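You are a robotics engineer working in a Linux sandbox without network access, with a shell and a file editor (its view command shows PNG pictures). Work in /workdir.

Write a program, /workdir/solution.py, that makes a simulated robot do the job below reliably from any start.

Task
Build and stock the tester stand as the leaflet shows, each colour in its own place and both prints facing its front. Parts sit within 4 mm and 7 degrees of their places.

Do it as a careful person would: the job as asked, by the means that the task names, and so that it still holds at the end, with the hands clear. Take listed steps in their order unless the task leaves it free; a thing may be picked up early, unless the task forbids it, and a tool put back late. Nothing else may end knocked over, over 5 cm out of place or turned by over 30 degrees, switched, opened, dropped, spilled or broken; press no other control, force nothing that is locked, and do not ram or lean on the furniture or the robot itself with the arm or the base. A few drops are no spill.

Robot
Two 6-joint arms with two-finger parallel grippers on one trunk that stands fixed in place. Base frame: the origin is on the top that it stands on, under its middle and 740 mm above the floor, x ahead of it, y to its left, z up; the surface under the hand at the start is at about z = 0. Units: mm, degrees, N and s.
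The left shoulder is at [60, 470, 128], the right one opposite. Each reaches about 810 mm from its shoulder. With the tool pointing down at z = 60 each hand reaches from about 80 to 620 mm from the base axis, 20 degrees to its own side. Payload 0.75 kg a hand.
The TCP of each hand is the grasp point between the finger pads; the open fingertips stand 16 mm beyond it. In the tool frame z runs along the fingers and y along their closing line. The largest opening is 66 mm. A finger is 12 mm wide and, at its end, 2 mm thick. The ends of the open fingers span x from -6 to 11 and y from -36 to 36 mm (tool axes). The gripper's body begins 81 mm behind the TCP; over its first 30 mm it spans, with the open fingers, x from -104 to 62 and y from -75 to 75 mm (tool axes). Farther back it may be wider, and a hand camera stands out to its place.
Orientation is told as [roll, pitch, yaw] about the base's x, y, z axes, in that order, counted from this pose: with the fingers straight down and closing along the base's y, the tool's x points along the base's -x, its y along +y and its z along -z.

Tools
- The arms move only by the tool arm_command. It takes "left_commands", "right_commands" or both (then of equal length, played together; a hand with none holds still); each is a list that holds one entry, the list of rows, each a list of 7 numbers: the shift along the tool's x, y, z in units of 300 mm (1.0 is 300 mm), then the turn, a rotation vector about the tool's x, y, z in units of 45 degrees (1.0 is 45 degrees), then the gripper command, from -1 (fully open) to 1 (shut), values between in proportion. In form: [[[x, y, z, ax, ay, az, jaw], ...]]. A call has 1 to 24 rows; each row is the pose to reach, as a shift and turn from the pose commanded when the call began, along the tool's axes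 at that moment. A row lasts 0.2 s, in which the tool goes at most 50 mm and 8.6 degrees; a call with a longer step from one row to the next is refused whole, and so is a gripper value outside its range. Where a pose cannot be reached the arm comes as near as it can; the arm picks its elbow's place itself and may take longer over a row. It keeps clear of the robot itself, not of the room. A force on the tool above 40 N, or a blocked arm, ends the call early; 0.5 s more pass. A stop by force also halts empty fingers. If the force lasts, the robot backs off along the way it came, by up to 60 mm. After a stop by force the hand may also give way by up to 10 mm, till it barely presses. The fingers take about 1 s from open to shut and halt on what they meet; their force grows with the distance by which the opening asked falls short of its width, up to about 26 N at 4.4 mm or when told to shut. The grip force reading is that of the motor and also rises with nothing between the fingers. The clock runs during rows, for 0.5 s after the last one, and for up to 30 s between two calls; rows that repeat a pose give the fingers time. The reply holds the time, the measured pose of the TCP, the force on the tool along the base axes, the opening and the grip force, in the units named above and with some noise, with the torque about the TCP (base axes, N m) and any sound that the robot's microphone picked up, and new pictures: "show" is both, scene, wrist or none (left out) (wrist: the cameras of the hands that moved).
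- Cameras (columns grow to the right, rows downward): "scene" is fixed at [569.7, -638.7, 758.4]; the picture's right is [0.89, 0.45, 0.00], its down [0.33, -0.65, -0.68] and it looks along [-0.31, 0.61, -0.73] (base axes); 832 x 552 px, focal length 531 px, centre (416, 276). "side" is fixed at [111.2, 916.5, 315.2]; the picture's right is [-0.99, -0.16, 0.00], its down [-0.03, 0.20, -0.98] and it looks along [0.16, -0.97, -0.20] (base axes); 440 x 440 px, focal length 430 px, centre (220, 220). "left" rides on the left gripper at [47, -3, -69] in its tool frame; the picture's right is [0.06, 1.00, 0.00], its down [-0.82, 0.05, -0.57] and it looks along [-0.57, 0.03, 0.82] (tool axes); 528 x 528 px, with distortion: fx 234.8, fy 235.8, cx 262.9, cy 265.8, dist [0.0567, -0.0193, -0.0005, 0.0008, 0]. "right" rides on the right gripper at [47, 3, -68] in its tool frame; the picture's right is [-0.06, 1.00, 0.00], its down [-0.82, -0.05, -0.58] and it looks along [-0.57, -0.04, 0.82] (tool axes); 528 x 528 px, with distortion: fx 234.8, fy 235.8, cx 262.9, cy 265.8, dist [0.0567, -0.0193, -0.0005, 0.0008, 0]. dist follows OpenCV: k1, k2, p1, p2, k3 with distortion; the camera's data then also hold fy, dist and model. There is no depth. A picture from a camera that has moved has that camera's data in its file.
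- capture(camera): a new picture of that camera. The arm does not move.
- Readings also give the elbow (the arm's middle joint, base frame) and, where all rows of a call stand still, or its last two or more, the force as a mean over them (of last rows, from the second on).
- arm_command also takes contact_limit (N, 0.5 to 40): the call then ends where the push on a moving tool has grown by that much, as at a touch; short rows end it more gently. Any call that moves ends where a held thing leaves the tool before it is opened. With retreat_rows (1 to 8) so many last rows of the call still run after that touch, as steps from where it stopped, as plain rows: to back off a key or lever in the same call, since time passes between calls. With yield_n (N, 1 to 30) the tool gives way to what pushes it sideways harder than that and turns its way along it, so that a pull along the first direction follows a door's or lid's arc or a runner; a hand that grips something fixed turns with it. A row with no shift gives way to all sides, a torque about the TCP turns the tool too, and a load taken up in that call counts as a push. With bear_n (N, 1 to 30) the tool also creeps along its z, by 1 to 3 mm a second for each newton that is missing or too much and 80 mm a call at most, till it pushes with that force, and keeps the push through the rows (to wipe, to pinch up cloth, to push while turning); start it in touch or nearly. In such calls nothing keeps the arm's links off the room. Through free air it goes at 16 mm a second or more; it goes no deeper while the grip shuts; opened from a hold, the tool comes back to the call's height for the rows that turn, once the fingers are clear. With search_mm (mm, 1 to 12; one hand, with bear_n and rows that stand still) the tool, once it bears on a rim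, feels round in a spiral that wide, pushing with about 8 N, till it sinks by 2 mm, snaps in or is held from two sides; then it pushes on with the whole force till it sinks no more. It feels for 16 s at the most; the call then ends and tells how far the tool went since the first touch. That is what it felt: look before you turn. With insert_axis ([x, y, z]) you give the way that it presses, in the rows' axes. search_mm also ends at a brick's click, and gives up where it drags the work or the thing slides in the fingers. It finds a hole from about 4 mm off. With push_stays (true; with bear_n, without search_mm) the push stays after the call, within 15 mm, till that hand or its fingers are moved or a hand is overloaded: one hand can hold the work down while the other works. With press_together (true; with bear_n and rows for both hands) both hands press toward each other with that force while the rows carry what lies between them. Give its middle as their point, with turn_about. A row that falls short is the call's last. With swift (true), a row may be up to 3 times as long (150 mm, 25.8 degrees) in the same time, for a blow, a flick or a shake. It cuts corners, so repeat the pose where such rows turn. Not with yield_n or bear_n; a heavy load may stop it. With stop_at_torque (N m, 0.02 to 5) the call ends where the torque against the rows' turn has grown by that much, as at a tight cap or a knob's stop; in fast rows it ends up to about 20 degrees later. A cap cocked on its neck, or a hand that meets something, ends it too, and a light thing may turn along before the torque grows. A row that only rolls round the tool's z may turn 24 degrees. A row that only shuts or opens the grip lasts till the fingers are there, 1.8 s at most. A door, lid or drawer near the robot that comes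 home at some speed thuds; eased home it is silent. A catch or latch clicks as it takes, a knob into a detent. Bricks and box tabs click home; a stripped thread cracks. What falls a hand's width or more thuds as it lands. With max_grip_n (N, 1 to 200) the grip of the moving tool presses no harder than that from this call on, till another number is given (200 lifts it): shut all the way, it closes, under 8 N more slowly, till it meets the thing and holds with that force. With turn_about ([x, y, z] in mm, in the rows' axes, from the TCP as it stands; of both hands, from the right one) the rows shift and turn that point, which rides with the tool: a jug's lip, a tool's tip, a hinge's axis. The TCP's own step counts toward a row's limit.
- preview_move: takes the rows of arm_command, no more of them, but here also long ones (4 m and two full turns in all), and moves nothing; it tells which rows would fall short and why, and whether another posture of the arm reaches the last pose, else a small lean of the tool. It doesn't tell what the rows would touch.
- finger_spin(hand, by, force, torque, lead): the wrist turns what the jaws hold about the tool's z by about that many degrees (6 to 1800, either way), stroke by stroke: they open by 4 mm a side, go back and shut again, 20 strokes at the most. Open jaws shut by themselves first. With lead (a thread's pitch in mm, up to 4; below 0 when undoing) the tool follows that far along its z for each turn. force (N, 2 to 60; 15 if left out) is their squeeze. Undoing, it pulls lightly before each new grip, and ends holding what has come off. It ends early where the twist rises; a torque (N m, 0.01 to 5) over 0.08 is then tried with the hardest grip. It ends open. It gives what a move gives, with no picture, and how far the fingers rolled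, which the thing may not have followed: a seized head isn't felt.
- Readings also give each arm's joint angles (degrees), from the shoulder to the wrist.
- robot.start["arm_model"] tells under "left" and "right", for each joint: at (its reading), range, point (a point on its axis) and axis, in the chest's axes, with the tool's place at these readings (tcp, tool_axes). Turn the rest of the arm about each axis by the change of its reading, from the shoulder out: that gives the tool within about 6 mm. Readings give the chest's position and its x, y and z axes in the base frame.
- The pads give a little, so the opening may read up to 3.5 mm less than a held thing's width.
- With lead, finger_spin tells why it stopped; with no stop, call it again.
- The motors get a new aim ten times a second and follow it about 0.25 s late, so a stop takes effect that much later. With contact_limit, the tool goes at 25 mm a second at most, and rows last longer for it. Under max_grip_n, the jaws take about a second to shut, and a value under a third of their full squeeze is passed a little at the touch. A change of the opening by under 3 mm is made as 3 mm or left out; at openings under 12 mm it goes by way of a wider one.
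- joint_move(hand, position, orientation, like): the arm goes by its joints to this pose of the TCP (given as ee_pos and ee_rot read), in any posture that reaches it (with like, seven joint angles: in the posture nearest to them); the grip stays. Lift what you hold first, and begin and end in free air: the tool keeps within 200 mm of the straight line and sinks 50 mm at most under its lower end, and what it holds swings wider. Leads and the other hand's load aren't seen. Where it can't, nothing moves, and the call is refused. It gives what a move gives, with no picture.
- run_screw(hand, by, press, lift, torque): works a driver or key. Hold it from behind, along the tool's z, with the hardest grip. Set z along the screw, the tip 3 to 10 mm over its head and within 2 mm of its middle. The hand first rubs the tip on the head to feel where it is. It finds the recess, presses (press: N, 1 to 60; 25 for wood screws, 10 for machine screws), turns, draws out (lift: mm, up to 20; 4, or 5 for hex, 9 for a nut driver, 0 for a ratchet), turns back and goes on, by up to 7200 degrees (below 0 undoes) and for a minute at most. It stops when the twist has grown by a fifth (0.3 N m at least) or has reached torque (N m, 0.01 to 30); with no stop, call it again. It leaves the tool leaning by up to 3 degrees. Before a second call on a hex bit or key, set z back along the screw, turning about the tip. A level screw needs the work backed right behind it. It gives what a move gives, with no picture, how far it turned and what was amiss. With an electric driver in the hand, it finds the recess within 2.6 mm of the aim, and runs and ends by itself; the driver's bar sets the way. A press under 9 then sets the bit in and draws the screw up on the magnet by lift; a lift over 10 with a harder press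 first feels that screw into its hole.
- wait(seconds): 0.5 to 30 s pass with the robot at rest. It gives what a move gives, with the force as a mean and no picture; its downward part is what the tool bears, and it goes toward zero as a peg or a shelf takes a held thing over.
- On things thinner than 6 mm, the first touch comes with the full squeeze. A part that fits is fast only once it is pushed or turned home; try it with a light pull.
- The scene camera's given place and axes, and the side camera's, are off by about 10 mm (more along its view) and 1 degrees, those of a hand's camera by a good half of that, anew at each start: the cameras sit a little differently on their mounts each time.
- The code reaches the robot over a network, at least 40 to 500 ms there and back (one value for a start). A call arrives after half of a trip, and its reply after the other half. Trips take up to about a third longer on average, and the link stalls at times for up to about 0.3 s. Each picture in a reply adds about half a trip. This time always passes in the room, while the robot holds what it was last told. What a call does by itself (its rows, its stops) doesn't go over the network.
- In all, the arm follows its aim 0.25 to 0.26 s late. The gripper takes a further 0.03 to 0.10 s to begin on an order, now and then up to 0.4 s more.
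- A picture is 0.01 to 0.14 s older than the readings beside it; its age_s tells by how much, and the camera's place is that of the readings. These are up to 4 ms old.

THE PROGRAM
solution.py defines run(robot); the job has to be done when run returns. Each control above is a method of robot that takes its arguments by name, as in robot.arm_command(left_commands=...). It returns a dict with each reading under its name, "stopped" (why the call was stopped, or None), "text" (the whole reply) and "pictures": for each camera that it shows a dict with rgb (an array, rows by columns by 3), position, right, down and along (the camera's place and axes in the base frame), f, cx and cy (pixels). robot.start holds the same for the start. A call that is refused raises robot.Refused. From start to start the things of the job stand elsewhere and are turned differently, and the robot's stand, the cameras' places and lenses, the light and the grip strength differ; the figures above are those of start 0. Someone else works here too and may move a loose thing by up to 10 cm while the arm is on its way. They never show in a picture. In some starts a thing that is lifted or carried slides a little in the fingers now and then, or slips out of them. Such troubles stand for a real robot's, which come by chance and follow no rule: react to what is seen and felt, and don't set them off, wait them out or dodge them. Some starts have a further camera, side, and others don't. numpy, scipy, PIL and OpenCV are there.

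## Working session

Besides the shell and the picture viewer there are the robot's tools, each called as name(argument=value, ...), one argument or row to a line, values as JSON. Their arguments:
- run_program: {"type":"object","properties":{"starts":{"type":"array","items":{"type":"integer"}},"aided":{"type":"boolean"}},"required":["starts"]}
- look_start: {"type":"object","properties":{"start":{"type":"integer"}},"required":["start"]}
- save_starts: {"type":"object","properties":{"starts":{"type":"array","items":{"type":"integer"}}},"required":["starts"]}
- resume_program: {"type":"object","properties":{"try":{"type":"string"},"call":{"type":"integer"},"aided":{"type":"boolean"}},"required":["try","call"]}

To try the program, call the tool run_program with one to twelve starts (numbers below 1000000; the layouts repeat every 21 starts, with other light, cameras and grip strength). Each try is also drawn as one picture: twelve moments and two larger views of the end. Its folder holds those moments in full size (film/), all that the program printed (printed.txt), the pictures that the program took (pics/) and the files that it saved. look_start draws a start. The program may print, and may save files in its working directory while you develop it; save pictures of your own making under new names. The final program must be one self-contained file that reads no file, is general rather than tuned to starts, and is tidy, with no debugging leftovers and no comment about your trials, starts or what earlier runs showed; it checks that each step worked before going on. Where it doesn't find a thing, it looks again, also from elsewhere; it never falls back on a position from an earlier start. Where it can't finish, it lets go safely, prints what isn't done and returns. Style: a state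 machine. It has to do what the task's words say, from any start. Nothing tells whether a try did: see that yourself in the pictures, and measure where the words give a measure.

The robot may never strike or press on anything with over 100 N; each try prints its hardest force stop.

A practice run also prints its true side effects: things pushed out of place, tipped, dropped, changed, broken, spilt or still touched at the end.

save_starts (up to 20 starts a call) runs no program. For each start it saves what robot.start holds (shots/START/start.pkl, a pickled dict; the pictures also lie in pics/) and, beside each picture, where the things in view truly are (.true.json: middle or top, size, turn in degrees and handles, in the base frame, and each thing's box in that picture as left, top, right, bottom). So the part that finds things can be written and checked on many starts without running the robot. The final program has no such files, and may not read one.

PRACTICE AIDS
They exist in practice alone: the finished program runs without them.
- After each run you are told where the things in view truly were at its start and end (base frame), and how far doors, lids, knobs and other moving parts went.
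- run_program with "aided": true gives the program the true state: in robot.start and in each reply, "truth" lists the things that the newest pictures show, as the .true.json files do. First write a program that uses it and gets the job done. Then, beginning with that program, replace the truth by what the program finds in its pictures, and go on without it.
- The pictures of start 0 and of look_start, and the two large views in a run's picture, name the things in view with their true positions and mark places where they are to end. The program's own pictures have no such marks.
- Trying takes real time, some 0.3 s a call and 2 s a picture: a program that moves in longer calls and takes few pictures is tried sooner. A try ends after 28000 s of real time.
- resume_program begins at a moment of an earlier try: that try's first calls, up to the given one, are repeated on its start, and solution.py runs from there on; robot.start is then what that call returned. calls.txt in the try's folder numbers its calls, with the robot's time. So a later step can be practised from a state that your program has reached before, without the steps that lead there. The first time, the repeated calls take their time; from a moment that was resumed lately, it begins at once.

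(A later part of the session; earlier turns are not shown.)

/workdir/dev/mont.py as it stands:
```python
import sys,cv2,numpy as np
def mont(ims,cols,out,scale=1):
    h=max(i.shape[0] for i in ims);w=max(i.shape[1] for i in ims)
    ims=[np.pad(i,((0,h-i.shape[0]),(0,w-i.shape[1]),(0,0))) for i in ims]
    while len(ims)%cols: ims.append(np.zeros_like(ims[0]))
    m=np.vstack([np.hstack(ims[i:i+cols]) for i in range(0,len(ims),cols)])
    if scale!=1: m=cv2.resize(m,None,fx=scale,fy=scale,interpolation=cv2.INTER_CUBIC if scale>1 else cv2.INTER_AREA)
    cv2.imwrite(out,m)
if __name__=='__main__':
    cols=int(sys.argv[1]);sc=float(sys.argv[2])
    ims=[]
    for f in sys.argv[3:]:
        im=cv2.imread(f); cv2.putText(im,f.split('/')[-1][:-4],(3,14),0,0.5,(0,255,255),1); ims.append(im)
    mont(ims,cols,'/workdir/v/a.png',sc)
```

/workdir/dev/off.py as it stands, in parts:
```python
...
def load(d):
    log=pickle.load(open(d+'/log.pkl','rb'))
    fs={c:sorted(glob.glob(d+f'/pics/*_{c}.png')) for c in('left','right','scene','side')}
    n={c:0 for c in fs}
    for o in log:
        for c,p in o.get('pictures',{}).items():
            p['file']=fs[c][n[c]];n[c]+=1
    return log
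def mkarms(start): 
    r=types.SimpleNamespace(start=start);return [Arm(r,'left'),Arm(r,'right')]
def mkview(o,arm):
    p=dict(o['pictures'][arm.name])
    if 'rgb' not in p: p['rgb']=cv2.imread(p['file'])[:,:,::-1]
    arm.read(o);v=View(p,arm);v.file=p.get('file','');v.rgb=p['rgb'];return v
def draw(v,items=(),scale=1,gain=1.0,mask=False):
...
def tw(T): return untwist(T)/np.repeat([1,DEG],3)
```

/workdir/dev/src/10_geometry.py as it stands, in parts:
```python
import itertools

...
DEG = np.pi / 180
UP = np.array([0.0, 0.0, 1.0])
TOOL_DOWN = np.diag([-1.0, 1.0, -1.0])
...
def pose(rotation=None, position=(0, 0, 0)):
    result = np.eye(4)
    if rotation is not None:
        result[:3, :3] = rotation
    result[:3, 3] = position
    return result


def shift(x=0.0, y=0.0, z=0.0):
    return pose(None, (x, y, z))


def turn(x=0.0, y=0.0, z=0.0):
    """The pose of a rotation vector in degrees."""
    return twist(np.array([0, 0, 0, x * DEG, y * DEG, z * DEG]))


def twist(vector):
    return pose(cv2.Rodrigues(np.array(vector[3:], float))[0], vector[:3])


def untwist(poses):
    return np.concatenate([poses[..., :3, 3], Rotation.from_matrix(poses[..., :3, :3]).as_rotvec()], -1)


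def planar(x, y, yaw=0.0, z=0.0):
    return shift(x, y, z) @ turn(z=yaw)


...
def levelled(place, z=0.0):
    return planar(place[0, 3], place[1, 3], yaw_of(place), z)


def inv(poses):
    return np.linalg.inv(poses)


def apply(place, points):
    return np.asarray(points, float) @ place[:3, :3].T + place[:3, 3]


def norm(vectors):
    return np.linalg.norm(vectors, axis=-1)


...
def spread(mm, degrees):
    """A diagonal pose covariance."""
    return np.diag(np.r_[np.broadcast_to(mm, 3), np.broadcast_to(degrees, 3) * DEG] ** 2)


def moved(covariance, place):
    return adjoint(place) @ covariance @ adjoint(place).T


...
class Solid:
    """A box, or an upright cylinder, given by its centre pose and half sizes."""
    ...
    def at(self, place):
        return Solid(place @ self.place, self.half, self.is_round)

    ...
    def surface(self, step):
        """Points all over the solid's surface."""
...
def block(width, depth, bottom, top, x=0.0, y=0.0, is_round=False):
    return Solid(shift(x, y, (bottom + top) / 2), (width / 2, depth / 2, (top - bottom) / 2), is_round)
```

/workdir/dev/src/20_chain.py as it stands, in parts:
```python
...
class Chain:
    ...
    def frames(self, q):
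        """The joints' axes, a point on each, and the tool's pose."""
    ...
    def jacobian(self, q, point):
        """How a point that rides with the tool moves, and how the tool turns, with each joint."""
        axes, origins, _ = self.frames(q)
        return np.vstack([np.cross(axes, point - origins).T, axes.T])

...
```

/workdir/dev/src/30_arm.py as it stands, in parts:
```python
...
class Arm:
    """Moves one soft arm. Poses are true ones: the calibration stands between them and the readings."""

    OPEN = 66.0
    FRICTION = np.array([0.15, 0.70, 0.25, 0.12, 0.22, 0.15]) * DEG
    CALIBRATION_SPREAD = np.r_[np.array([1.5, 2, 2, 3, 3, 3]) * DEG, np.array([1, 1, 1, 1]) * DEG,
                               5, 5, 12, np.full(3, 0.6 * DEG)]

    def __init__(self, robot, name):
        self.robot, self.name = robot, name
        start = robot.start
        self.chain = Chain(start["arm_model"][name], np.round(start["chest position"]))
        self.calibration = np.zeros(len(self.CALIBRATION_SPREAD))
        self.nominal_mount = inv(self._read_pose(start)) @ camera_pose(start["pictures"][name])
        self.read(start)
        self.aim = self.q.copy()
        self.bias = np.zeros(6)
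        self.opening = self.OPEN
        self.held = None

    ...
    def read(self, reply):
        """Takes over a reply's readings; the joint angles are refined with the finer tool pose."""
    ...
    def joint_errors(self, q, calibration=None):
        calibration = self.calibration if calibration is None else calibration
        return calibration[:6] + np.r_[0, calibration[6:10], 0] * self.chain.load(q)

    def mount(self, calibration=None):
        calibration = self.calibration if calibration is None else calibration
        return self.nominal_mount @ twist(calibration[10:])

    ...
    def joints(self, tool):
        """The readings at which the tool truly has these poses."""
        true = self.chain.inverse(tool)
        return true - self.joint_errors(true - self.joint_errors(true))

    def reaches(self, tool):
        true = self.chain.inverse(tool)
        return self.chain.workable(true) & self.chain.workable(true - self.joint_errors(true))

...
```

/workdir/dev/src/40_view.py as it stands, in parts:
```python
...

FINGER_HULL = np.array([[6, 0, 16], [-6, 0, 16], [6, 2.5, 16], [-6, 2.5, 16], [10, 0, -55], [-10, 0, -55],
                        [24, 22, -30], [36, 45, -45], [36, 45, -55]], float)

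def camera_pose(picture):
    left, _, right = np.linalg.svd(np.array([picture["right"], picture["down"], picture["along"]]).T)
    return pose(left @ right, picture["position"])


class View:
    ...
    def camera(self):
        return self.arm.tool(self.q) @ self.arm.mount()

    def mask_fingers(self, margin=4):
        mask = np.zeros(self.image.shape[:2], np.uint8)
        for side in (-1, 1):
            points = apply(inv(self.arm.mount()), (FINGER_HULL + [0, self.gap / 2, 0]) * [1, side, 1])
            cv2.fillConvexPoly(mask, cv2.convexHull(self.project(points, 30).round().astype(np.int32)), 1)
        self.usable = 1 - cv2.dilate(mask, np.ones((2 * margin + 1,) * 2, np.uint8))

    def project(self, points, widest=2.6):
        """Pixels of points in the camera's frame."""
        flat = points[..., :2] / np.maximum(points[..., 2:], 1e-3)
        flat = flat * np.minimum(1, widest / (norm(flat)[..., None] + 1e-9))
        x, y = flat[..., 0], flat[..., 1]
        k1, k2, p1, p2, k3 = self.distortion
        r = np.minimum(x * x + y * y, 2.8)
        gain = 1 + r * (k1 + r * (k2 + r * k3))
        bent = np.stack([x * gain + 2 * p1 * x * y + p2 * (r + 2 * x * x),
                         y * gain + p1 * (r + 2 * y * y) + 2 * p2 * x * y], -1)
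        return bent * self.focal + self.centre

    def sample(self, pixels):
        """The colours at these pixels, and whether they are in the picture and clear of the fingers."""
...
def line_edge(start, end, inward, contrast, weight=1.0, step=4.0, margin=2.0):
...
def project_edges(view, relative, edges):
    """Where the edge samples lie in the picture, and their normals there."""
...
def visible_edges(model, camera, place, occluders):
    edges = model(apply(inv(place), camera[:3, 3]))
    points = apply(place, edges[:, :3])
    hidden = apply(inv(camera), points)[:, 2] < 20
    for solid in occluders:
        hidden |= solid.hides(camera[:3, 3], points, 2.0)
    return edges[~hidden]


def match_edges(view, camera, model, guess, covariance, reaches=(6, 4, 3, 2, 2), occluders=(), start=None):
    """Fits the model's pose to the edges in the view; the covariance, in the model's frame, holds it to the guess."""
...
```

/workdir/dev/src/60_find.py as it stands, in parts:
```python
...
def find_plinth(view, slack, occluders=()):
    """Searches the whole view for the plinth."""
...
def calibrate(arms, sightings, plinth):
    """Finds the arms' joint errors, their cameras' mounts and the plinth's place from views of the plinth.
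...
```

```bash
cd /workdir; python3 - <<'E'
import re
s=open('dev/src/40_view.py').read()
a=s.index('FINGER_HULL =');b=s.index('def camera_pose')
s=s[:a]+'''# One finger in the tool frame, its y counted from the pad: the corners of its blade and of its root.
FINGER_PIECES = (np.array([(8.9, -0.4, 14), (8.9, 2.3, 14), (-1.4, 0, 15.1), (-25, 6.2, -49), (-24, 7, -57),
                           (-18.7, 7.7, -60), (19.5, 5.9, -39.5), (20, 27.5, -43)]),
                 np.array([(26, 5.2, -45), (26, 45, -45), (28, 5.2, -55), (21, 6, -61), (21, 45, -61),
                           (-18.7, 7.7, -60), (-18.7, 7.7, -81), (-18.7, 45, -81)]))


'''+s[b:]
a=s.index('    def mask_fingers');b=s.index('    def project')
s=s[:a]+'''    def mask_fingers(self, margin=3):
        mask = np.zeros(self.image.shape[:2], np.uint8)
        for side, corners in itertools.product((-1, 1), FINGER_PIECES):
            points = np.linspace(corners[:, None], corners[None], 7).reshape(-1, 3)
            points = apply(inv(self.arm.mount()), (points + [0, self.gap / 2, 0]) * [1, side, 1])
            cv2.fillConvexPoly(mask, cv2.convexHull(self.project(points, 6).round().astype(np.int32)), 1)
        self.usable = 1 - cv2.dilate(mask, np.ones((2 * margin + 1,) * 2, np.uint8))

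'''+s[b:]
s+='''

def finger_edges(gap):
    lines = (((8.8, -0.45, 14), (-1.4, 0, 15.1), (0, 0, -1), 1.5), ((-1.4, 0, 15.1), (-22.4, 5.8, -42), (1, 0, 0), 2),
             ((8.9, 2.3, 13.9), (16.5, 19.6, -25), (-1, -1, 0), 2))
    return np.vstack([line_edge(*(np.array([start, end, inward]) + np.outer([1, 1, 0], [0, gap / 2, 0])) * [1, side, 1],
                                DARK, step=step) for side in (-1, 1) for start, end, inward, step in lines])


def find_mount(view):
    """Where the camera truly sits on the hand, from the outline of the fingers; None if they do not show well."""
    view.usable[:] = 1
    edges, tool = finger_edges(view.gap), inv(view.arm.rough_mount)
    normals = project_edges(view, tool, edges)[1]
    shifts = np.stack(np.meshgrid(np.arange(-16, 17, 1.5), np.arange(-16, 17, 1.5), np.arange(-28, 29, 2)), -1).reshape(-1, 3)
    pixels = view.project(apply(tool, edges[::3, :3]) + shifts[:, None])
    outside, inside = (np.log(view.sample(pixels + way * normals[::3])[0].sum(-1) + 30) for way in (-4, 4))
    start = shift(*shifts[np.clip(outside - inside, -0.3, 0.6).mean(1).argmax()]) @ tool
    match = match_edges(view, np.eye(4), lambda eye: edges, tool, moved(spread((6, 6, 12), 0.6), inv(tool)),
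                        (10, 7, 5, 3, 2, 2), start=start)
    return inv(match.place) if match.support > 0.75 else None
'''
s=s.replace("hidden = apply(inv(camera), points)[:, 2] < 20","hidden = apply(inv(camera), points)[:, 2] < 15")
open('dev/src/40_view.py','w').write(s)
s=open('dev/src/30_arm.py').read()
s=s.replace('''                               5, 5, 12, np.full(3, 0.6 * DEG)]''','''                               0.4, 0.3, 0.6, np.full(3, 0.4 * DEG)]''')
s=s.replace("self.nominal_mount = inv","self.rough_mount = inv").replace("return self.nominal_mount @ twist(calibration[10:])","return twist(calibration[10:]) @ self.rough_mount")
open('dev/src/30_arm.py','w').write(s)
E
cat > /tmp/a.py <<'E'
import sys; sys.path.insert(0,'/workdir/dev')
from off import *
ims=[]
for n in range(26):
    st=pickle.load(open(f'shots/{n}/start.pkl','rb'))
    for a in mkarms(st):
        v=mkview(st,a);t=time.time();m=find_mount(v)
        if m is None: print(n,a.name,'none');continue
        d=tw(inv(a.rough_mount)@m);a.rough_mount=m;v.mask_fingers()
        print(n,a.name,d,round(time.time()-t,2))
        if abs(d[2])>15: ims.append(draw(v,mask=True))
for d in('runs/005_start13','runs/005_start17'):
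  log=load(d);a=mkarms(log[0])[1];a.rough_mount=find_mount(mkview(log[0],a))
  ims+=[draw(mkview(o,a),mask=True,gain=1.5) for o in log if o['tag']=='fing' and 'right' in o['pictures']][1:5]
mont(ims[-12:],4,'v/a.png',.75)
E
python3 /tmp/a.py
```

```text
0 left [-0.91  1.69  1.28  0.17  0.58  0.05] 1.12
0 right [-3.06  1.6  -0.29  0.42  0.15  0.69] 0.38
1 left [ 2.87  8.14 -3.8   0.07 -0.23 -0.26] 0.67
1 right [-4.83 -1.66 13.52  0.53  0.04  0.63] 0.17
2 left [-4.21  5.01  0.98  0.13  0.5  -0.53] 0.38
2 right [ 2.26  0.53 14.1   0.22 -0.63  0.13] 0.24
3 left [-1.82 -3.07  2.2  -0.22  0.61 -0.1 ] 0.48
3 right [ 2.92  2.03  9.52  0.56 -0.15 -0.12] 0.17
4 left [ -2.62   0.95 -12.17   0.46  -0.01  -0.52] 0.64
4 right [-4.06 -1.19 -0.14  0.08  0.06  0.42] 0.2
5 left [2.76 9.13 2.75 0.06 0.2  0.22] 0.21
5 right [  0.61   0.3  -11.06   0.55  -0.52   0.37] 0.2
6 left [  4.13   5.16 -10.92   0.29  -0.19   0.93] 0.17
6 right [ 3.59  4.31 -9.06  0.36 -0.37  0.27] 0.17
7 left [-5.41  3.58 -3.48 -0.21  0.31 -0.04] 0.32
7 right [ 2.48  5.   -9.64 -0.12 -0.24 -0.  ] 0.21
8 left [-2.6   3.32  3.83  0.39  0.37  0.31] 0.3
8 right [-1.83  3.61 -9.57  0.21 -0.41 -0.06] 0.24
9 left [ 3.25  5.64 -4.96 -0.1  -0.19 -0.69] 0.2
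9 right [ -2.42   0.41 -13.35  -0.44  -0.2    0.33] 0.23
10 left [-0.53 -2.79  4.53  0.2   0.14  0.39] 0.28
10 right [-0.1   1.76  8.03  0.21  0.   -0.42] 0.26
11 left [-4.92  1.92  4.13 -0.48  0.27 -0.11] 0.23
11 right [ 2.26 -4.43 -0.75  0.31  0.29 -0.38] 0.22
12 left [-6.86  6.14 -3.19  0.07  0.69 -0.3 ] 0.21
12 right [ 2.67 -1.07 11.66  0.3  -0.63 -0.2 ] 0.21
13 left [-0.07 -4.96 -9.47 -0.54  0.32 -0.28] 0.2
13 right [ 1.04 -0.55 18.63 -0.16  0.07  0.22] 0.27
14 left [ 2.67 -0.55  2.32  0.57  0.75 -0.16] 0.21
14 right [-2.57 -0.38 -4.52  0.16  0.02 -0.74] 0.18
15 left [-2.5   1.23  3.01  0.63  0.45  0.89] 0.21
15 right [-0.39  3.67 11.34  0.08 -0.07  0.2 ] 0.21
16 left [-3.44  2.54 -0.16  0.2   0.31 -0.3 ] 0.32
16 right [-3.62 -2.16 -0.    0.07 -0.18  0.11] 0.22
17 left [ 0.28  2.15 -3.51 -0.26  0.89 -0.2 ] 0.23
17 right [-2.98  7.07 -5.01 -0.12 -0.12 -0.78] 0.2
18 left [ 1.52  3.06 -5.33  0.07 -0.02 -0.15] 0.19
18 right [ 1.   -1.08 -4.1   0.33 -0.25  0.06] 0.2
19 left [-8.15  2.34 -3.7   0.51 -0.45  0.08] 0.21
19 right [-1.8   1.36  0.41 -0.59 -0.09  0.1 ] 0.22
20 left [ 1.52 -0.2  -0.52  0.23  0.25  0.52] 0.22
20 right [ 0.08  5.94  4.15  0.09  0.09 -0.35] 0.2
21 left [-0.99  8.15  6.07 -0.38  0.63  0.08] 0.22
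21 right [-3.19 -0.77  4.49  0.17  0.02  0.01] 0.22
22 left [ -5.78  -1.08 -14.61   0.12   0.33  -0.55] 0.21
22 right [ 2.82 -4.01 -4.32  0.42 -0.89  0.22] 0.21
23 left [-2.66 -0.55 -6.65 -0.09  0.22 -0.35] 0.22
23 right [ 2.22 -0.53 10.99  0.03  0.49 -0.35] 0.23
24 left [-0.06  8.75  3.61  0.03 -0.13 -0.02] 0.3
24 right [ 0.59 -1.4   0.05 -0.25 -0.28  0.09] 0.23
25 left [-4.17  4.76  5.77  0.08  0.98  0.2 ] 0.26
25 right [ 0.86 -1.05 -0.91  0.    0.52  0.26] 0.22
```

View /workdir/v/a.png

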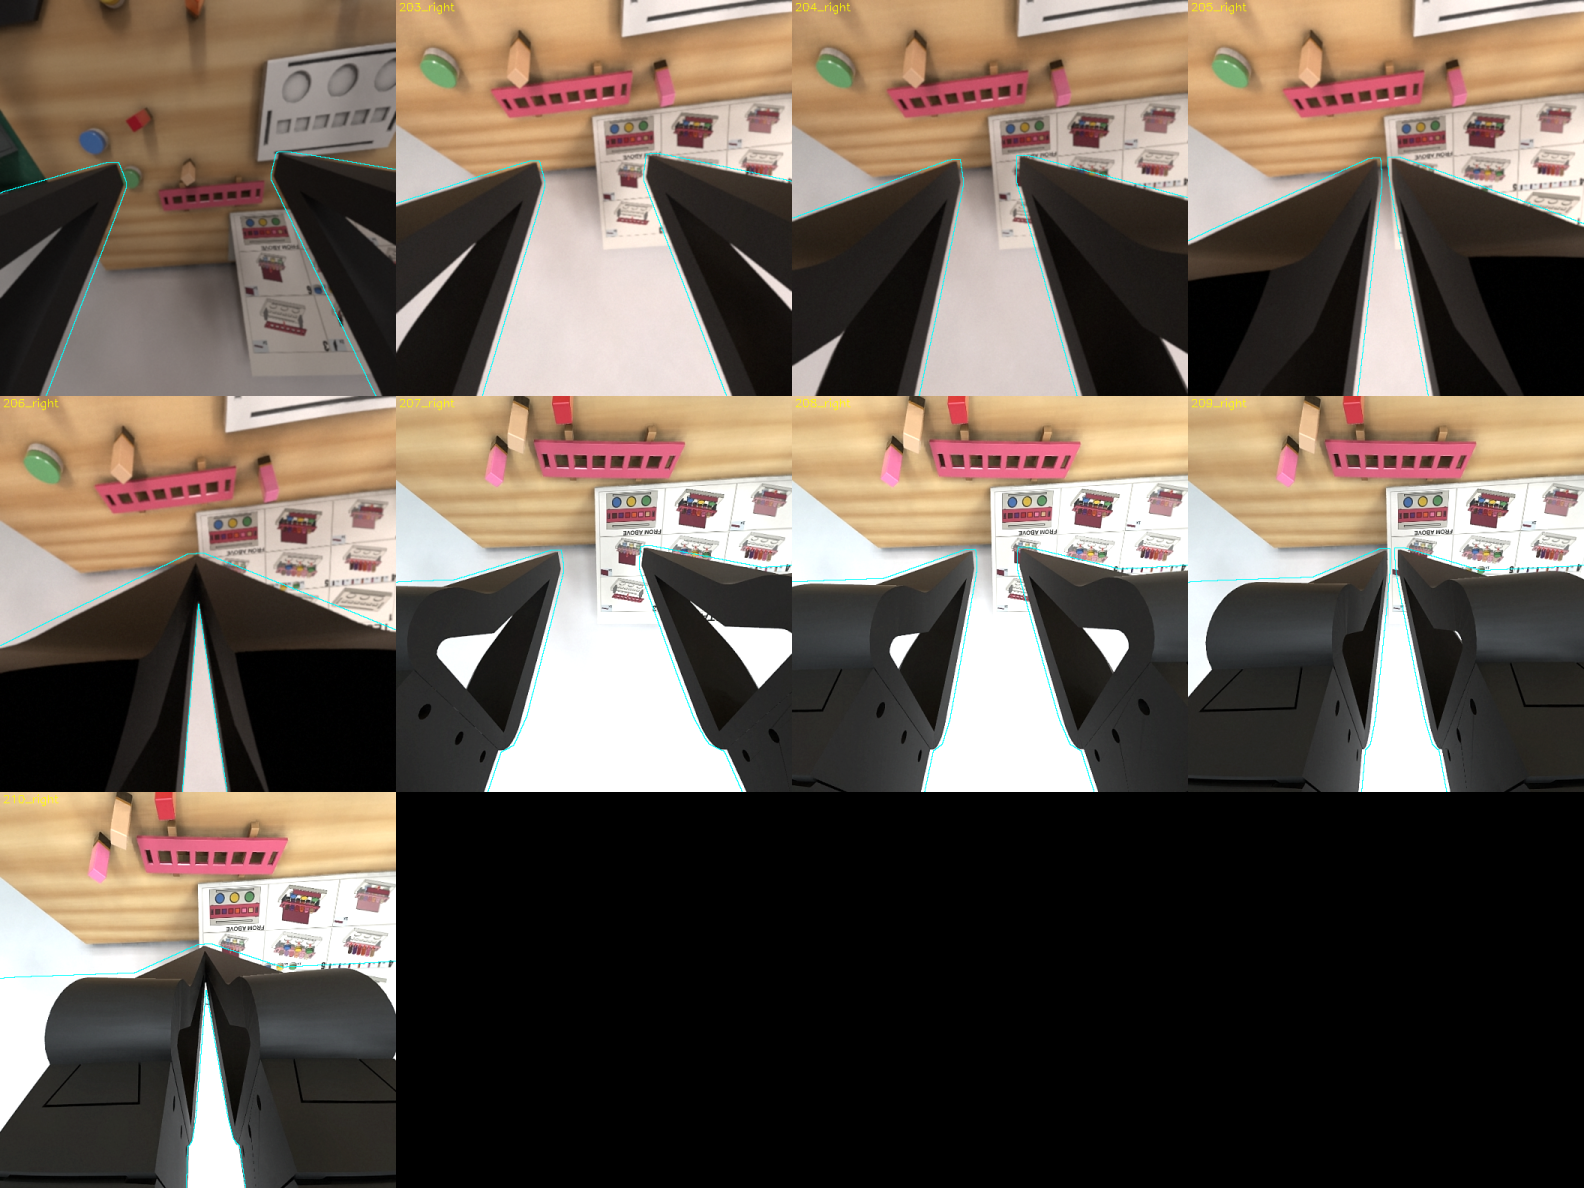

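```bash
cd /workdir; cat >> dev/off.py <<'E'
def mounted(start):
    arms=mkarms(start)
    for a in arms: a.rough_mount=find_mount(mkview(start,a))
    return arms
def truth(o,name): return [t for t in o['truth'] if t['name']==name]
E
cat > dev/t_cal.py <<'E'
from off import *
out={}
for d in ('runs/005_start13','runs/005_start17','runs/006_start34'):
    log=load(d);arms=mounted(log[0]);S=[];t=time.time();nf=0;keepi=[]
    tr=truth(log[0],'tester plinth')[0];W=planar(*tr['centre'][:2],tr['yaw'])
    for i,o in enumerate(log):
        for a in arms:
            if o['tag'] in('cal','start') and a.name in o['pictures']:
                v=mkview(o,a);m=find_plinth(v,(8,4))
                if m is None: nf+=1;continue
                if abs(tw(inv(W)@m.place)[5])>20 or m.support<.8: print('wrong',v.file,m.support,m.count);continue
                S.append((v,inv(v.camera)@m.place,m.covariance,m.support));keepi.append((i,a.name,S[-1][1]))
    print(d,len(S),'not found',nf,'t',time.time()-t,'support',np.percentile([s[3] for s in S],[0,10,50,90]))
    t=time.time();P,ms=calibrate(arms,S,levelled(S[0][0].camera@S[0][1]))
    print('  plinth err',tw(inv(W)@P),'miss',np.percentile(ms,[50,90,100]),time.time()-t)
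    for a in arms:
        c=a.calibration;print('  ',a.name,'off',c[:6]/DEG,'sag',c[6:10]/DEG,'mount',c[10:13],c[13:]/DEG)
        E=np.array([tw(inv(P)@v.camera@T) for v,T,_,_ in S if v.arm is a]);print('      resid mean',np.median(E,0),'sd',E.std(0),len(E))
    out[d]=[a.calibration for a in arms],P,keepi
pickle.dump(out,open('/tmp/cals.pkl','wb'))
E
python3 dev/t_cal.py
```

```text
runs/005_start13 46 not found 0 t 42.85255575180054 support [0.91 0.96 0.99 0.99]
  plinth err [ 0.03 -0.46  0.    0.    0.    0.37] miss [0.58 0.8  1.3 ] 1.3183586597442627
   left off [-0.31  0.7  -0.9   0.76  0.78 -2.84] sag [-0.09  0.2  -0.94 -0.24] mount [-0.11 -0.01  0.07] [ 0.18 -0.3  -0.05]
      resid mean [-0.02 -0.01 -0.01  0.03  0.01  0.01] sd [0.13 0.1  0.12 0.16 0.08 0.04] 23
   right off [-0.36 -0.15  0.16  0.85 -0.19  2.09] sag [ 0.03  0.29 -0.06 -0.27] mount [ 0.04  0.11 -0.02] [-0.1  -0.31  0.04]
      resid mean [ 0.02 -0.01  0.02  0.06 -0.01 -0.  ] sd [0.16 0.13 0.22 0.19 0.07 0.04] 23
wrong runs/005_start17/pics/365_right.png 0.6014257939079715 415
wrong runs/005_start17/pics/375_right.png 0.6440071556350626 367
runs/005_start17 44 not found 0 t 42.88244009017944 support [0.9  0.97 0.99 1.  ]
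  plinth err [ 3.46 -4.86  0.    0.    0.   -0.16] miss [ 0.83  1.37 10.74] 1.2842538356781006
   left off [ 1.23 -0.54  0.3  -3.91  1.82 -3.78] sag [ 0.26 -0.82  0.34 -0.6 ] mount [-0.19 -0.22  0.05] [-0.03 -0.31 -0.07]
      resid mean [-0.02  0.1   0.05  0.14  0.11 -0.  ] sd [0.4  0.37 0.5  0.16 0.11 0.13] 23
   right off [ 1.57  0.69  0.32 -4.65  1.7   2.5 ] sag [-0.14 -1.6  -0.3   0.51] mount [-0.21  0.18  0.21] [-0.07 -0.22  0.04]
      resid mean [ 0.02 -0.03  0.02  0.06 -0.03 -0.02] sd [1.28 0.62 1.31 0.17 0.12 0.07] 21
wrong runs/006_start34/pics/025_left.png 0.698292220113852 528
runs/006_start34 25 not found 0 t 25.315338134765625 support [0.92 0.97 0.99 1.  ]
  plinth err [-0.67 -0.49  0.    0.    0.    0.56] miss [0.54 0.76 1.01] 1.326089859008789
   left off [-0.26  0.48 -0.58  0.75  0.76 -2.98] sag [ 0.04 -0.13 -0.47 -0.09] mount [-0.23  0.01 -0.05] [ 0.19 -0.11 -0.05]
      resid mean [-0.06 -0.    0.05  0.08  0.02 -0.  ] sd [0.16 0.11 0.12 0.17 0.05 0.03] 12
   right off [-0.29 -0.24  0.07  0.79 -0.19  1.9 ] sag [ 0.2   0.2  -0.53 -0.03] mount [-0.2   0.16  0.21] [-0.13 -0.14  0.03]
      resid mean [-0.03  0.    0.02  0.04  0.03  0.01] sd [0.12 0.11 0.17 0.15 0.08 0.05] 13
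```

```bash
cd /workdir; cat > /tmp/a.py <<'E'
import sys; sys.path.insert(0,'/workdir/dev')
from off import *
C=pickle.load(open('/tmp/cals.pkl','rb'))
d='runs/005_start17'
log=load(d);arms=mounted(log[0]);cals,P,ki=C[d]
tr=truth(log[0],'tester plinth')[0];print(tr,truth([o for o in log if o.get('truth') and truth(o,'tester plinth')][-1],'tester plinth'))
for a,c in zip(arms,cals):
    a.calibration=c
    for i,n,T in ki:
        if n!=a.name: continue
        a.read(log[i-1] if i else log[0]);q0=a.q;a.read(log[i]);cam=a.tool()@a.mount()
        e=untwist(inv(cam)@P@inv(T))
        Jm=a.chain.jacobian(a.q+a.joint_errors(a.q),cam[:3,3])
        dq=np.linalg.solve(Jm,np.r_[cam[:3,:3]@e[:3],cam[:3,:3]@e[3:]])
        print(n,i,'q',(a.q/DEG).round(),'dir',np.sign(a.q-q0).astype(int),'dq',dq/DEG,'e',tw(inv(P)@cam@T)[:3], round(log[i]['pictures'][n].get('age_s',0),2))
E
python3 /tmp/a.py
```

```text
{'name': 'tester plinth', 'centre': [292.0, 41.0, 11.0], 'size': [232.0, 154.0, 22.0], 'yaw': -92.0, 'tilt': 0, 'foot_top_z': [0.0, 22.0]} [{'name': 'tester plinth', 'centre': [292.0, 41.0, 11.0], 'size': [232.0, 154.0, 22.0], 'yaw': -92.0, 'tilt': 0, 'foot_top_z': [0.0, 22.0]}]
left 0 q [-55.  31.  48.  -0. 102. -54.] dir [0 0 0 0 0 0] dq [ 0.18  0.19 -0.27 -0.21  0.19  0.03] e [ 0.01 -0.04 -0.08] 0.09
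left 142 q [-63.  20.  79.   0.  74.  47.] dir [-1  1  1  1 -1  1] dq [ 0.37  0.26 -0.4  -0.57  0.4   0.49] e [-0.02  0.22  0.07] 0.08
left 143 q [-58.  25.  63.  -8.  86. 175.] dir [ 1  1 -1 -1  1  1] dq [ 0.14 -0.05  0.14 -0.22 -0.11  0.16] e [-0.19  0.1   0.19] 0.08
left 144 q [-58.  25.  63.  -8.  86. 175.] dir [-1  1 -1  1  1  1] dq [ 0.11 -0.07  0.14 -0.17 -0.1   0.11] e [-0.1   0.1   0.02] 0.11
left 145 q [-52.  25.  69. -20.  83. 175.] dir [ 1 -1  1 -1 -1  1] dq [ 0.04 -0.1   0.22  0.02 -0.11  0.12] e [ 0.55 -0.17  0.34] 0.1
left 146 q [-53.  48.  16. -14. 119. 137.] dir [-1  1 -1  1  1 -1] dq [ 0.24 -0.85  1.83 -0.19 -0.93  0.31] e [-0.17  0.14  0.17] 0.1
left 147 q [-53.  41.  31. -15. 111. 175.] dir [-1 -1  1 -1 -1  1] dq [ 0.2  -0.64  1.21 -0.11 -0.67  0.24] e [ 0.15 -0.22 -0.04] 0.09
left 148 q [-57.  18.  87.  -3.  64. 150.] dir [-1 -1  1  1 -1 -1] dq [-0.04  0.07 -0.06 -0.06  0.06  0.11] e [-0.28  0.59  0.2 ] 0.11
left 149 q [-62.  28.  70.  -2.  80.  43.] dir [-1  1 -1  1  1 -1] dq [ 0.19  0.08 -0.15 -0.38  0.16  0.21] e [-0.27  0.44 -0.2 ] 0.1
left 150 q [-65.  21.  88.  10.  59. 121.] dir [-1 -1  1  1 -1  1] dq [-0.09  0.06 -0.16  0.02  0.12 -0.03] e [-0.67  0.37 -0.37] 0.09
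left 151 q [-54.  53.  19.  -5. 116. 132.] dir [ 1  1 -1 -1  1  1] dq [ 0.16  0.05 -0.02 -0.3   0.02 -0.01] e [-0.17  0.24 -0.11] 0.09
left 152 q [-70.  20.  80.   9.  74. 105.] dir [-1 -1  1  1 -1 -1] dq [-0.   -0.1   0.1  -0.02 -0.15  0.02] e [-0.51 -0.08 -0.38] 0.09
left 153 q [-46.  54.  15. -22. 118. 173.] dir [ 1  1 -1 -1  1  1] dq [ 0.18 -3.96  8.35  0.82 -3.92  1.76] e [0.15 0.51 1.4 ] 0.09
left 154 q [-46.  54.  20. -22. 116. 175.] dir [-1  1  1  1 -1  1] dq [ 0.24 -1.26  2.37 -0.13 -1.08  0.79] e [ 0.11  0.31 -1.3 ] 0.1
left 155 q [-68.  15.  72.  18.  79.  69.] dir [-1 -1  1  1 -1 -1] dq [ 0.33  0.08 -0.22 -0.33  0.11  0.31] e [ 0.24 -0.55 -0.36] 0.1
left 156 q [-46.  42.  16. -18. 118. 158.] dir [ 1  1 -1 -1  1  1] dq [ 0.18 -2.07  4.27  0.5  -2.02  0.86] e [ 1.38 -1.    0.96] 0.09
left 157 q [-52.  24.  66. -15.  81.  95.] dir [-1 -1  1  1 -1 -1] dq [ 0.07 -0.04  0.1  -0.09 -0.02  0.15] e [0.24 0.09 0.05] 0.1
left 158 q [-50.  23.  74. -22.  72. 123.] dir [ 1 -1  1 -1 -1  1] dq [ 0.08  0.07 -0.   -0.19  0.1   0.17] e [0.08 0.52 0.19] 0.09
left 159 q [-56.  32.  52.  -5.  86.  41.] dir [-1  1 -1  1  1 -1] dq [ 0.23  0.15 -0.19 -0.36  0.19  0.15] e [ 0.03  0.34 -0.17] 0.1
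left 160 q [-63.  16.  74.   8.  76.  35.] dir [-1 -1  1  1 -1 -1] dq [ 0.51  0.23 -0.34 -0.62  0.28  0.48] e [ 0.43 -0.14  0.02] 0.11
left 162 q [ -60.   15.   81.    3.   64. -132.] dir [ 1 -1  1 -1 -1 -1] dq [ 0.25 -0.17  0.37 -0.41 -0.36  0.38] e [-0.14 -0.05  0.33] 0.11
left 163 q [ -64.   16.   76.   13.   69. -175.] dir [-1  1 -1  1  1 -1] dq [ 0.21 -0.17  0.38 -0.26 -0.42  0.17] e [-0.26 -0.31  0.55] 0.1
left 164 q [ -64.   18.   74.   13.   70. -175.] dir [ 1  1 -1 -1  1 -1] dq [ 0.17 -0.14  0.29 -0.23 -0.31  0.2 ] e [-0.1  -0.21  0.35] 0.09
right 0 q [ 49.  -3.  79.  -0. 104.  49.] dir [0 0 0 0 0 0] dq [-0.37  0.2  -0.4   0.22  0.27 -0.4 ] e [-0.09  0.27 -1.14] 0.09
right 307 q [60. 45. 42.  7. 90. 39.] dir [ 1  1 -1  1  1 -1] dq [ 0.07 -0.19  0.35 -0.11 -0.29  0.14] e [ 0.26 -0.    0.02] 0.11
right 308 q [59. 32. 53. 11. 90. 64.] dir [-1 -1  1  1 -1  1] dq [ 0.04  0.26 -0.48 -0.05  0.31  0.12] e [ 0.26 -0.1  -0.06] 0.1
right 309 q [ 71.  18.  71. -11.  79. -18.] dir [ 1 -1  1 -1 -1 -1] dq [-0.21  0.23 -0.49  0.29  0.33 -0.35] e [ 0.04 -0.04 -0.26] 0.11
right 310 q [ 64.  43.  43.   2.  90. 122.] dir [-1  1 -1  1  1  1] dq [-0.15  0.04 -0.15  0.26  0.13 -0.12] e [-0.04  0.05 -0.47] 0.1
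right 311 q [72. 19. 79. -9. 67. 85.] dir [ 1 -1  1 -1 -1 -1] dq [ 0.04 -0.    0.03 -0.08 -0.    0.04] e [-0.09 -0.05  0.06] 0.09
right 312 q [ 72.  31.  58. -11.  85.  90.] dir [ 1  1 -1 -1  1  1] dq [ 0.01 -0.12  0.22 -0.02 -0.16  0.06] e [ 0.01 -0.03 -0.04] 0.09
right 313 q [ 70.  29.  66.  -9.  74. -46.] dir [-1 -1  1  1 -1 -1] dq [-0.24  0.35 -0.67  0.42  0.5  -0.48] e [ 0.04 -0.07  0.1 ] 0.1
right 314 q [64. 21. 77.  8. 71. 97.] dir [-1 -1  1  1 -1  1] dq [ 0.01 -0.02  0.07 -0.02 -0.08 -0.01] e [ 0.06 -0.03  0.12] 0.08
right 315 q [ 60.  31.  66.  14.  72. 124.] dir [-1  1 -1  1  1  1] dq [-0.17  0.06 -0.07  0.31  0.09 -0.22] e [ 0.03 -0.05 -0.06] 0.11
right 317 q [66. 43. 43.  0. 93. 33.] dir [ 1  1 -1 -1  1 -1] dq [-0.03 -0.08  0.11  0.07 -0.06 -0.01] e [-0.07  0.09 -0.17] 0.1
right 318 q [ 62.  20.  73.   8.  72. 160.] dir [-1 -1  1  1 -1  1] dq [-0.35  0.11 -0.15  0.49  0.15 -0.43] e [-0.18 -0.15  0.1 ] 0.12
right 319 q [ 62.  19.  72.   7.  72. 175.] dir [ 1 -1 -1 -1  1  1] dq [-0.23  0.21 -0.31  0.32  0.21 -0.28] e [ 0.18 -0.19  0.16] 0.11
right 321 q [ 61.  19.  72.   7.  73. 175.] dir [-1 -1 -1  1 -1  1] dq [-0.27  0.1  -0.15  0.35  0.15 -0.34] e [-0.26 -0.12  0.05] 0.11
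right 322 q [ 65.  25.  72.   8.  68. 140.] dir [ 1  1 -1  1 -1 -1] dq [-0.05 -0.16  0.29  0.12 -0.24 -0.16] e [0.02 0.15 0.01] 0.1
right 323 q [57. 22. 74. 17. 71. 66.] dir [-1 -1  1  1  1 -1] dq [ 0.09  0.06 -0.15 -0.15  0.11  0.17] e [ 0.02 -0.01 -0.04] 0.1
right 324 q [64. 37. 56.  7. 77. 76.] dir [ 1  1 -1 -1  1  1] dq [ 0.07 -0.08  0.15 -0.13 -0.14  0.12] e [ 0.03 -0.03  0.05] 0.11
right 326 q [ 67.  14.  88.   5.  58. 175.] dir [ 1 -1 -1 -1  1  1] dq [-0.16 -0.06  0.09  0.3  -0.07 -0.32] e [0.   0.18 0.02] 0.1
right 327 q [ 67.  48.  15.   4. 114.  81.] dir [ 1  1 -1 -1  1 -1] dq [ -0.04 -18.26  37.56   0.33 -18.8    0.62] e [-5.97  2.84  5.95] 0.09
right 328 q [ 59.   6. 104.  30.  42. 175.] dir [-1 -1  1  1 -1  1] dq [ 0.03 -0.02  0.04 -0.05 -0.01  0.05] e [-0.22  0.23  0.22] 0.09
right 329 q [ 68.  29.  66.   2.  72. 124.] dir [ 1  1 -1 -1  1 -1] dq [-0.03 -0.15  0.25  0.05 -0.23 -0.04] e [ 0.13 -0.04 -0.08] 0.09
```

```bash
cd /workdir; cat > dev/src/45_room.py <<'E'


# ---------------------------------------------------------------- keeping clear

FINGER_SECTIONS = np.array([(-81, -25, 28, 6, 42), (-50, -25, 28, 6, 38), (-42, -23, 26, 5.8, 30),
                            (-25, -16, 16.5, 4, 19.6), (15, -1.5, 9, 0, 2.3)])
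HAND_BODY = (block(90, 150, -111, -81, 17), block(80, 70, -135, -81, -64), block(70, 70, -200, -111))
PINCH = np.array([3.7, 0.0, 12.0])


def with_room(points, room):
    return np.column_stack([points, np.broadcast_to(room, len(points))])


@functools.cache
def hand_skin(opening):
    """Points on the hand in the tool frame, each with the room that it needs around it."""
    rings = []
    for z in (15, 11, 7, 2, -4, -11, -18, -26, -34, -43, -53, -66):
        x0, x1, y0, y1 = (np.interp(z, FINGER_SECTIONS[:, 0], column) for column in FINGER_SECTIONS.T[1:])
        ring = np.array([(x, y + opening / 2, z) for x in np.linspace(x0, x1, 4) for y in (y0, y1)])
        rings += [with_room(ring * [1, side, 1], 0.8 + 0.07 * (15 - z)) for side in (-1, 1)]
    return np.vstack(rings + [with_room(solid.surface(24), 9) for solid in HAND_BODY])


def link(start, end, radius):
    along = (end - start) / norm(end - start)
    across = np.cross(UP, along) / norm(np.cross(UP, along))
    return Solid(pose(np.column_stack([along, across, np.cross(along, across)]), (start + end) / 2),
                 (norm(end - start) / 2 + radius, radius, radius))


def arm_solids(arm):
    _, (_, shoulder, elbow, wrist, _, _), tool = arm.chain.frames(arm.q + arm.joint_errors(arm.q))
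    hand = [block(60, 150, -81, -35), block(30, 100, -35, 16), *HAND_BODY]
    return [link(shoulder, elbow + UP, 50), link(elbow, wrist, 45)] + [solid.at(tool) for solid in hand]


def clearance(poses, skin, solids, enough=25.0):
    """For each pose, by how much the skin's points clear the table and the solids."""
    points = np.einsum("nij,pj->npi", poses[:, :3, :3], skin[:, :3]) + poses[:, None, :3, 3]
    return points_clearance(points, skin[:, 3], solids, enough)


def points_clearance(points, room, solids, enough=25.0):
    result = np.minimum((points[..., 2] - room).min(1), enough)
    low, high = (points - room[:, None]).min(1) - enough, (points + room[:, None]).max(1) + enough
    for solid in solids:
        centre, extent = solid.place[:3, 3], abs(solid.place[:3, :3]) @ solid.half
        near = ((centre + extent > low) & (centre - extent < high)).all(1) & (result > -enough)
        if near.any():
            result[near] = np.minimum(result[near], (solid.distance(points[near]) - room).min(1))
    return result


def arm_clearance(arm, q, skin, solids):
    """For each set of joint readings, by how much the whole arm clears the table and the solids."""
    _, origins, tools = arm.chain.frames(q + arm.joint_errors(q))
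    forearm = np.swapaxes(np.linspace(origins[:, 2], origins[:, 4], 7), 0, 1)
    return np.minimum(clearance(tools, skin, solids), points_clearance(forearm, np.full(7, 50.0), solids))


def plan_path(arm, goal, skin, solids, wanted=12.0):
    """Joint waypoints to the goal that keep clear: straight on, or by way of raised and drawn-in postures."""
    ends = np.array([arm.q, goal])
    room = np.minimum(arm_clearance(arm, ends, skin, solids) - 1.5, wanted)

    def is_clear(start, end):
        travel = (abs(end - start) * [700, 700, 500, 250, 250, 130]).sum()
        samples = np.linspace(start, end, int(travel / 20) + 3)
        away = (abs(samples[:, None] - ends) * [700, 700, 500, 250, 250, 130]).sum(-1)
        needed = np.minimum((room + 0.06 * away).min(1), wanted)
        return (arm_clearance(arm, samples, skin, solids) >= needed).all()

    def vias(end):
        tool = arm.tool(end)
        inward = (arm.chain.shoulder - tool[:3, 3]) * [1, 1, 0]
        found = [(0, end)]
        for lift, draw in itertools.product((0, 35, 80, 140, 210), (0, 30, 90, 170)):
            via = shift(*(lift * UP + draw * inward / norm(inward))) @ tool
            if lift + draw and arm.reaches(via):
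                q = arm.joints(via)
                if abs(q - end).max() < 80 * DEG and is_clear(end, q):
                    found.append((lift + draw, q))
        return found

    if is_clear(*ends):
        return [goal]
    pairs = sorted(itertools.product(vias(arm.q), vias(goal)), key=lambda pair: pair[0][0] + pair[1][0])
    for (_, first), (_, second) in pairs[1:]:
        if is_clear(first, second):
            return [first, second, goal]
    return None


def attitudes(yaws, tilts, leans=(0,)):
    """Tool orientations: turned about the vertical, tilted about the closing line, leant across it."""
    return np.array([turn(z=yaw) @ pose(TOOL_DOWN) @ turn(y=tilt) @ turn(x=lean)
                     for yaw in yaws for tilt in tilts for lean in leans])


def viewpoints(arm, target, distances, orientations):
    """Tool poses from which the camera has the target in the middle of what the fingers leave free."""
    sight = np.array([-0.12, 0, 0.99])
    return np.concatenate([shift(*target) @ orientations @ shift(*-(arm.mount()[:3, 3] + distance * sight))
                           for distance in distances])


def informative(arm, tools, count):
    """The joint readings, among these tool poses, that tell most about the arm's errors."""
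    q = arm.joints(tools)
    systems = []
    for angles, tool, load in zip(q, tools, arm.chain.load(q)):
        jacobian = arm.chain.jacobian(angles, apply(tool, (0, 0, 120))) / np.repeat([0.4, 0.2 * DEG], 3)[:, None]
        systems.append(np.hstack([jacobian, (jacobian * load)[:, 1:5], np.eye(6)[:, [0, 1, 5]] * [2.5, 2.5, 300]]))
    gains = np.swapaxes(systems, 1, 2) @ systems
    known = np.diag(1 / np.r_[Arm.CALIBRATION_SPREAD[:10], 50, 50, 1] ** 2)
    chosen = []
    for _ in range(count):
        chosen.append(np.linalg.slogdet(known + gains)[1].argmax())
        known = known + gains[chosen[-1]]
    return q[chosen]
E
sed -i 's/^import itertools/import functools\nimport itertools/' dev/src/10_geometry.py
cat > /tmp/a.py <<'E'
import sys; sys.path.insert(0,'/workdir/dev')
from off import *
for n in range(21):
    st=pickle.load(open(f'shots/{n}/start.pkl','rb'));s=''
    T=[t for f in glob.glob(f'shots/{n}/pics/*.true.json') for t in json.load(open(f))['things'] if t['name']=='tester plinth'][0];W=planar(*T['centre'][:2],T['yaw'])
    for a in mounted(st):
        v=mkview(st,a);m=find_plinth(v,(8,4))
        s+=f' {a.name} {a.tool()[:3,3].round()} '+('none' if m is None else f'{m.support:.2f} {m.count} {tw(inv(W)@m.place)[[0,1,5]]}')
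    print(n,s)
E
python3 /tmp/a.py
```

```text
0  left [331. 121. 216.] 0.99 538 [-11.77   3.35   0.45] right [ 303. -182.  256.] none
1  left [346.  65. 244.] 0.99 418 [-0.81  4.49 -3.43] right [ 295. -194.  303.] 0.99 381 [-3.46 -0.58  0.71]
2  left [320. 148. 215.] 1.00 475 [22.56  0.95 -1.48] right [280. -71. 245.] 1.00 421 [-12.84  -1.43   1.06]
3  left [339.  96. 216.] 0.99 509 [ 2.12  3.5  -1.1 ] right [ 347. -231.  217.] 0.83 198 [37.12 -1.06 -0.85]
4  left [349.  49. 215.] 0.63 248 [ 196.98 -378.3  -169.09] right [ 295. -296.  335.] none
5  left [395. 470. 203.] none right [ 286. -306.  341.] 1.00 515 [-9.02  8.02  1.34]
6  left [342.  86. 215.] 0.97 459 [-11.27  -1.58  -3.1 ] right [ 322. -145.  215.] 0.99 571 [22.9  15.48  1.13]
7  left [344.  76. 215.] 0.98 286 [-4.49  9.19 -0.67] right [ 295. -194.  290.] 0.99 331 [11.8   7.56 -0.28]
8  left [289.   6. 215.] 1.00 505 [-2.66 -2.57  0.61] right [ 379. -458.  246.] none
9  left [332. 117. 216.] 0.98 298 [0.9  0.02 1.52] right [ 298. -190.  306.] 0.98 312 [ 7.   -7.34 -0.4 ]
10  left [321. 145. 215.] 0.97 532 [-2.98 16.27 -0.31] right [ 323. -141.  215.] 0.94 369 [14.65 13.9   1.09]
11  left [308. 173. 260.] 0.99 508 [16.32 15.76  3.91] right [347. -64. 215.] 0.97 292 [ 0.96  4.79 -0.19]
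12  left [362. 206. 216.] 0.98 203 [-10.5    9.17   0.87] right [342. -85. 251.] 1.00 332 [ -8.37 -15.52   2.66]
13  left [352.  31. 214.] 1.00 530 [ 0.86 -3.6  -2.54] right [ 280. -216.  300.] 1.00 427 [ 2.82 -6.91  2.69]
14  left [293. 198. 276.] 1.00 364 [10.26 10.53  2.1 ] right [ 334. -111.  216.] none
15  left [324. 140. 216.] none right [ 332. -117.  239.] 0.99 162 [10.07  5.46 -2.17]
16  left [284.  48. 265.] 1.00 624 [-7.11  5.44 -2.22] right [ 362. -208.  216.] 0.98 269 [ 5.12 23.27 -1.12]
17  left [346.  66. 214.] 1.00 508 [-0.66 12.28 -4.5 ] right [ 278. -218.  302.] 0.98 330 [-22.84 -32.54   1.9 ]
18  left [348.  57. 214.] 1.00 616 [-1.37  8.98  0.73] right [ 314. -162.  215.] 0.97 317 [-16.86 -16.06   0.01]
19  left [363. 205. 217.] 1.00 184 [-10.54  15.44  -0.52] right [339. -98. 242.] 0.99 348 [  1.94 -16.13  -1.76]
20  left [395. 470. 204.] none right [ 272. -319.  346.] 0.97 271 [14.62  4.53 -1.29]
```

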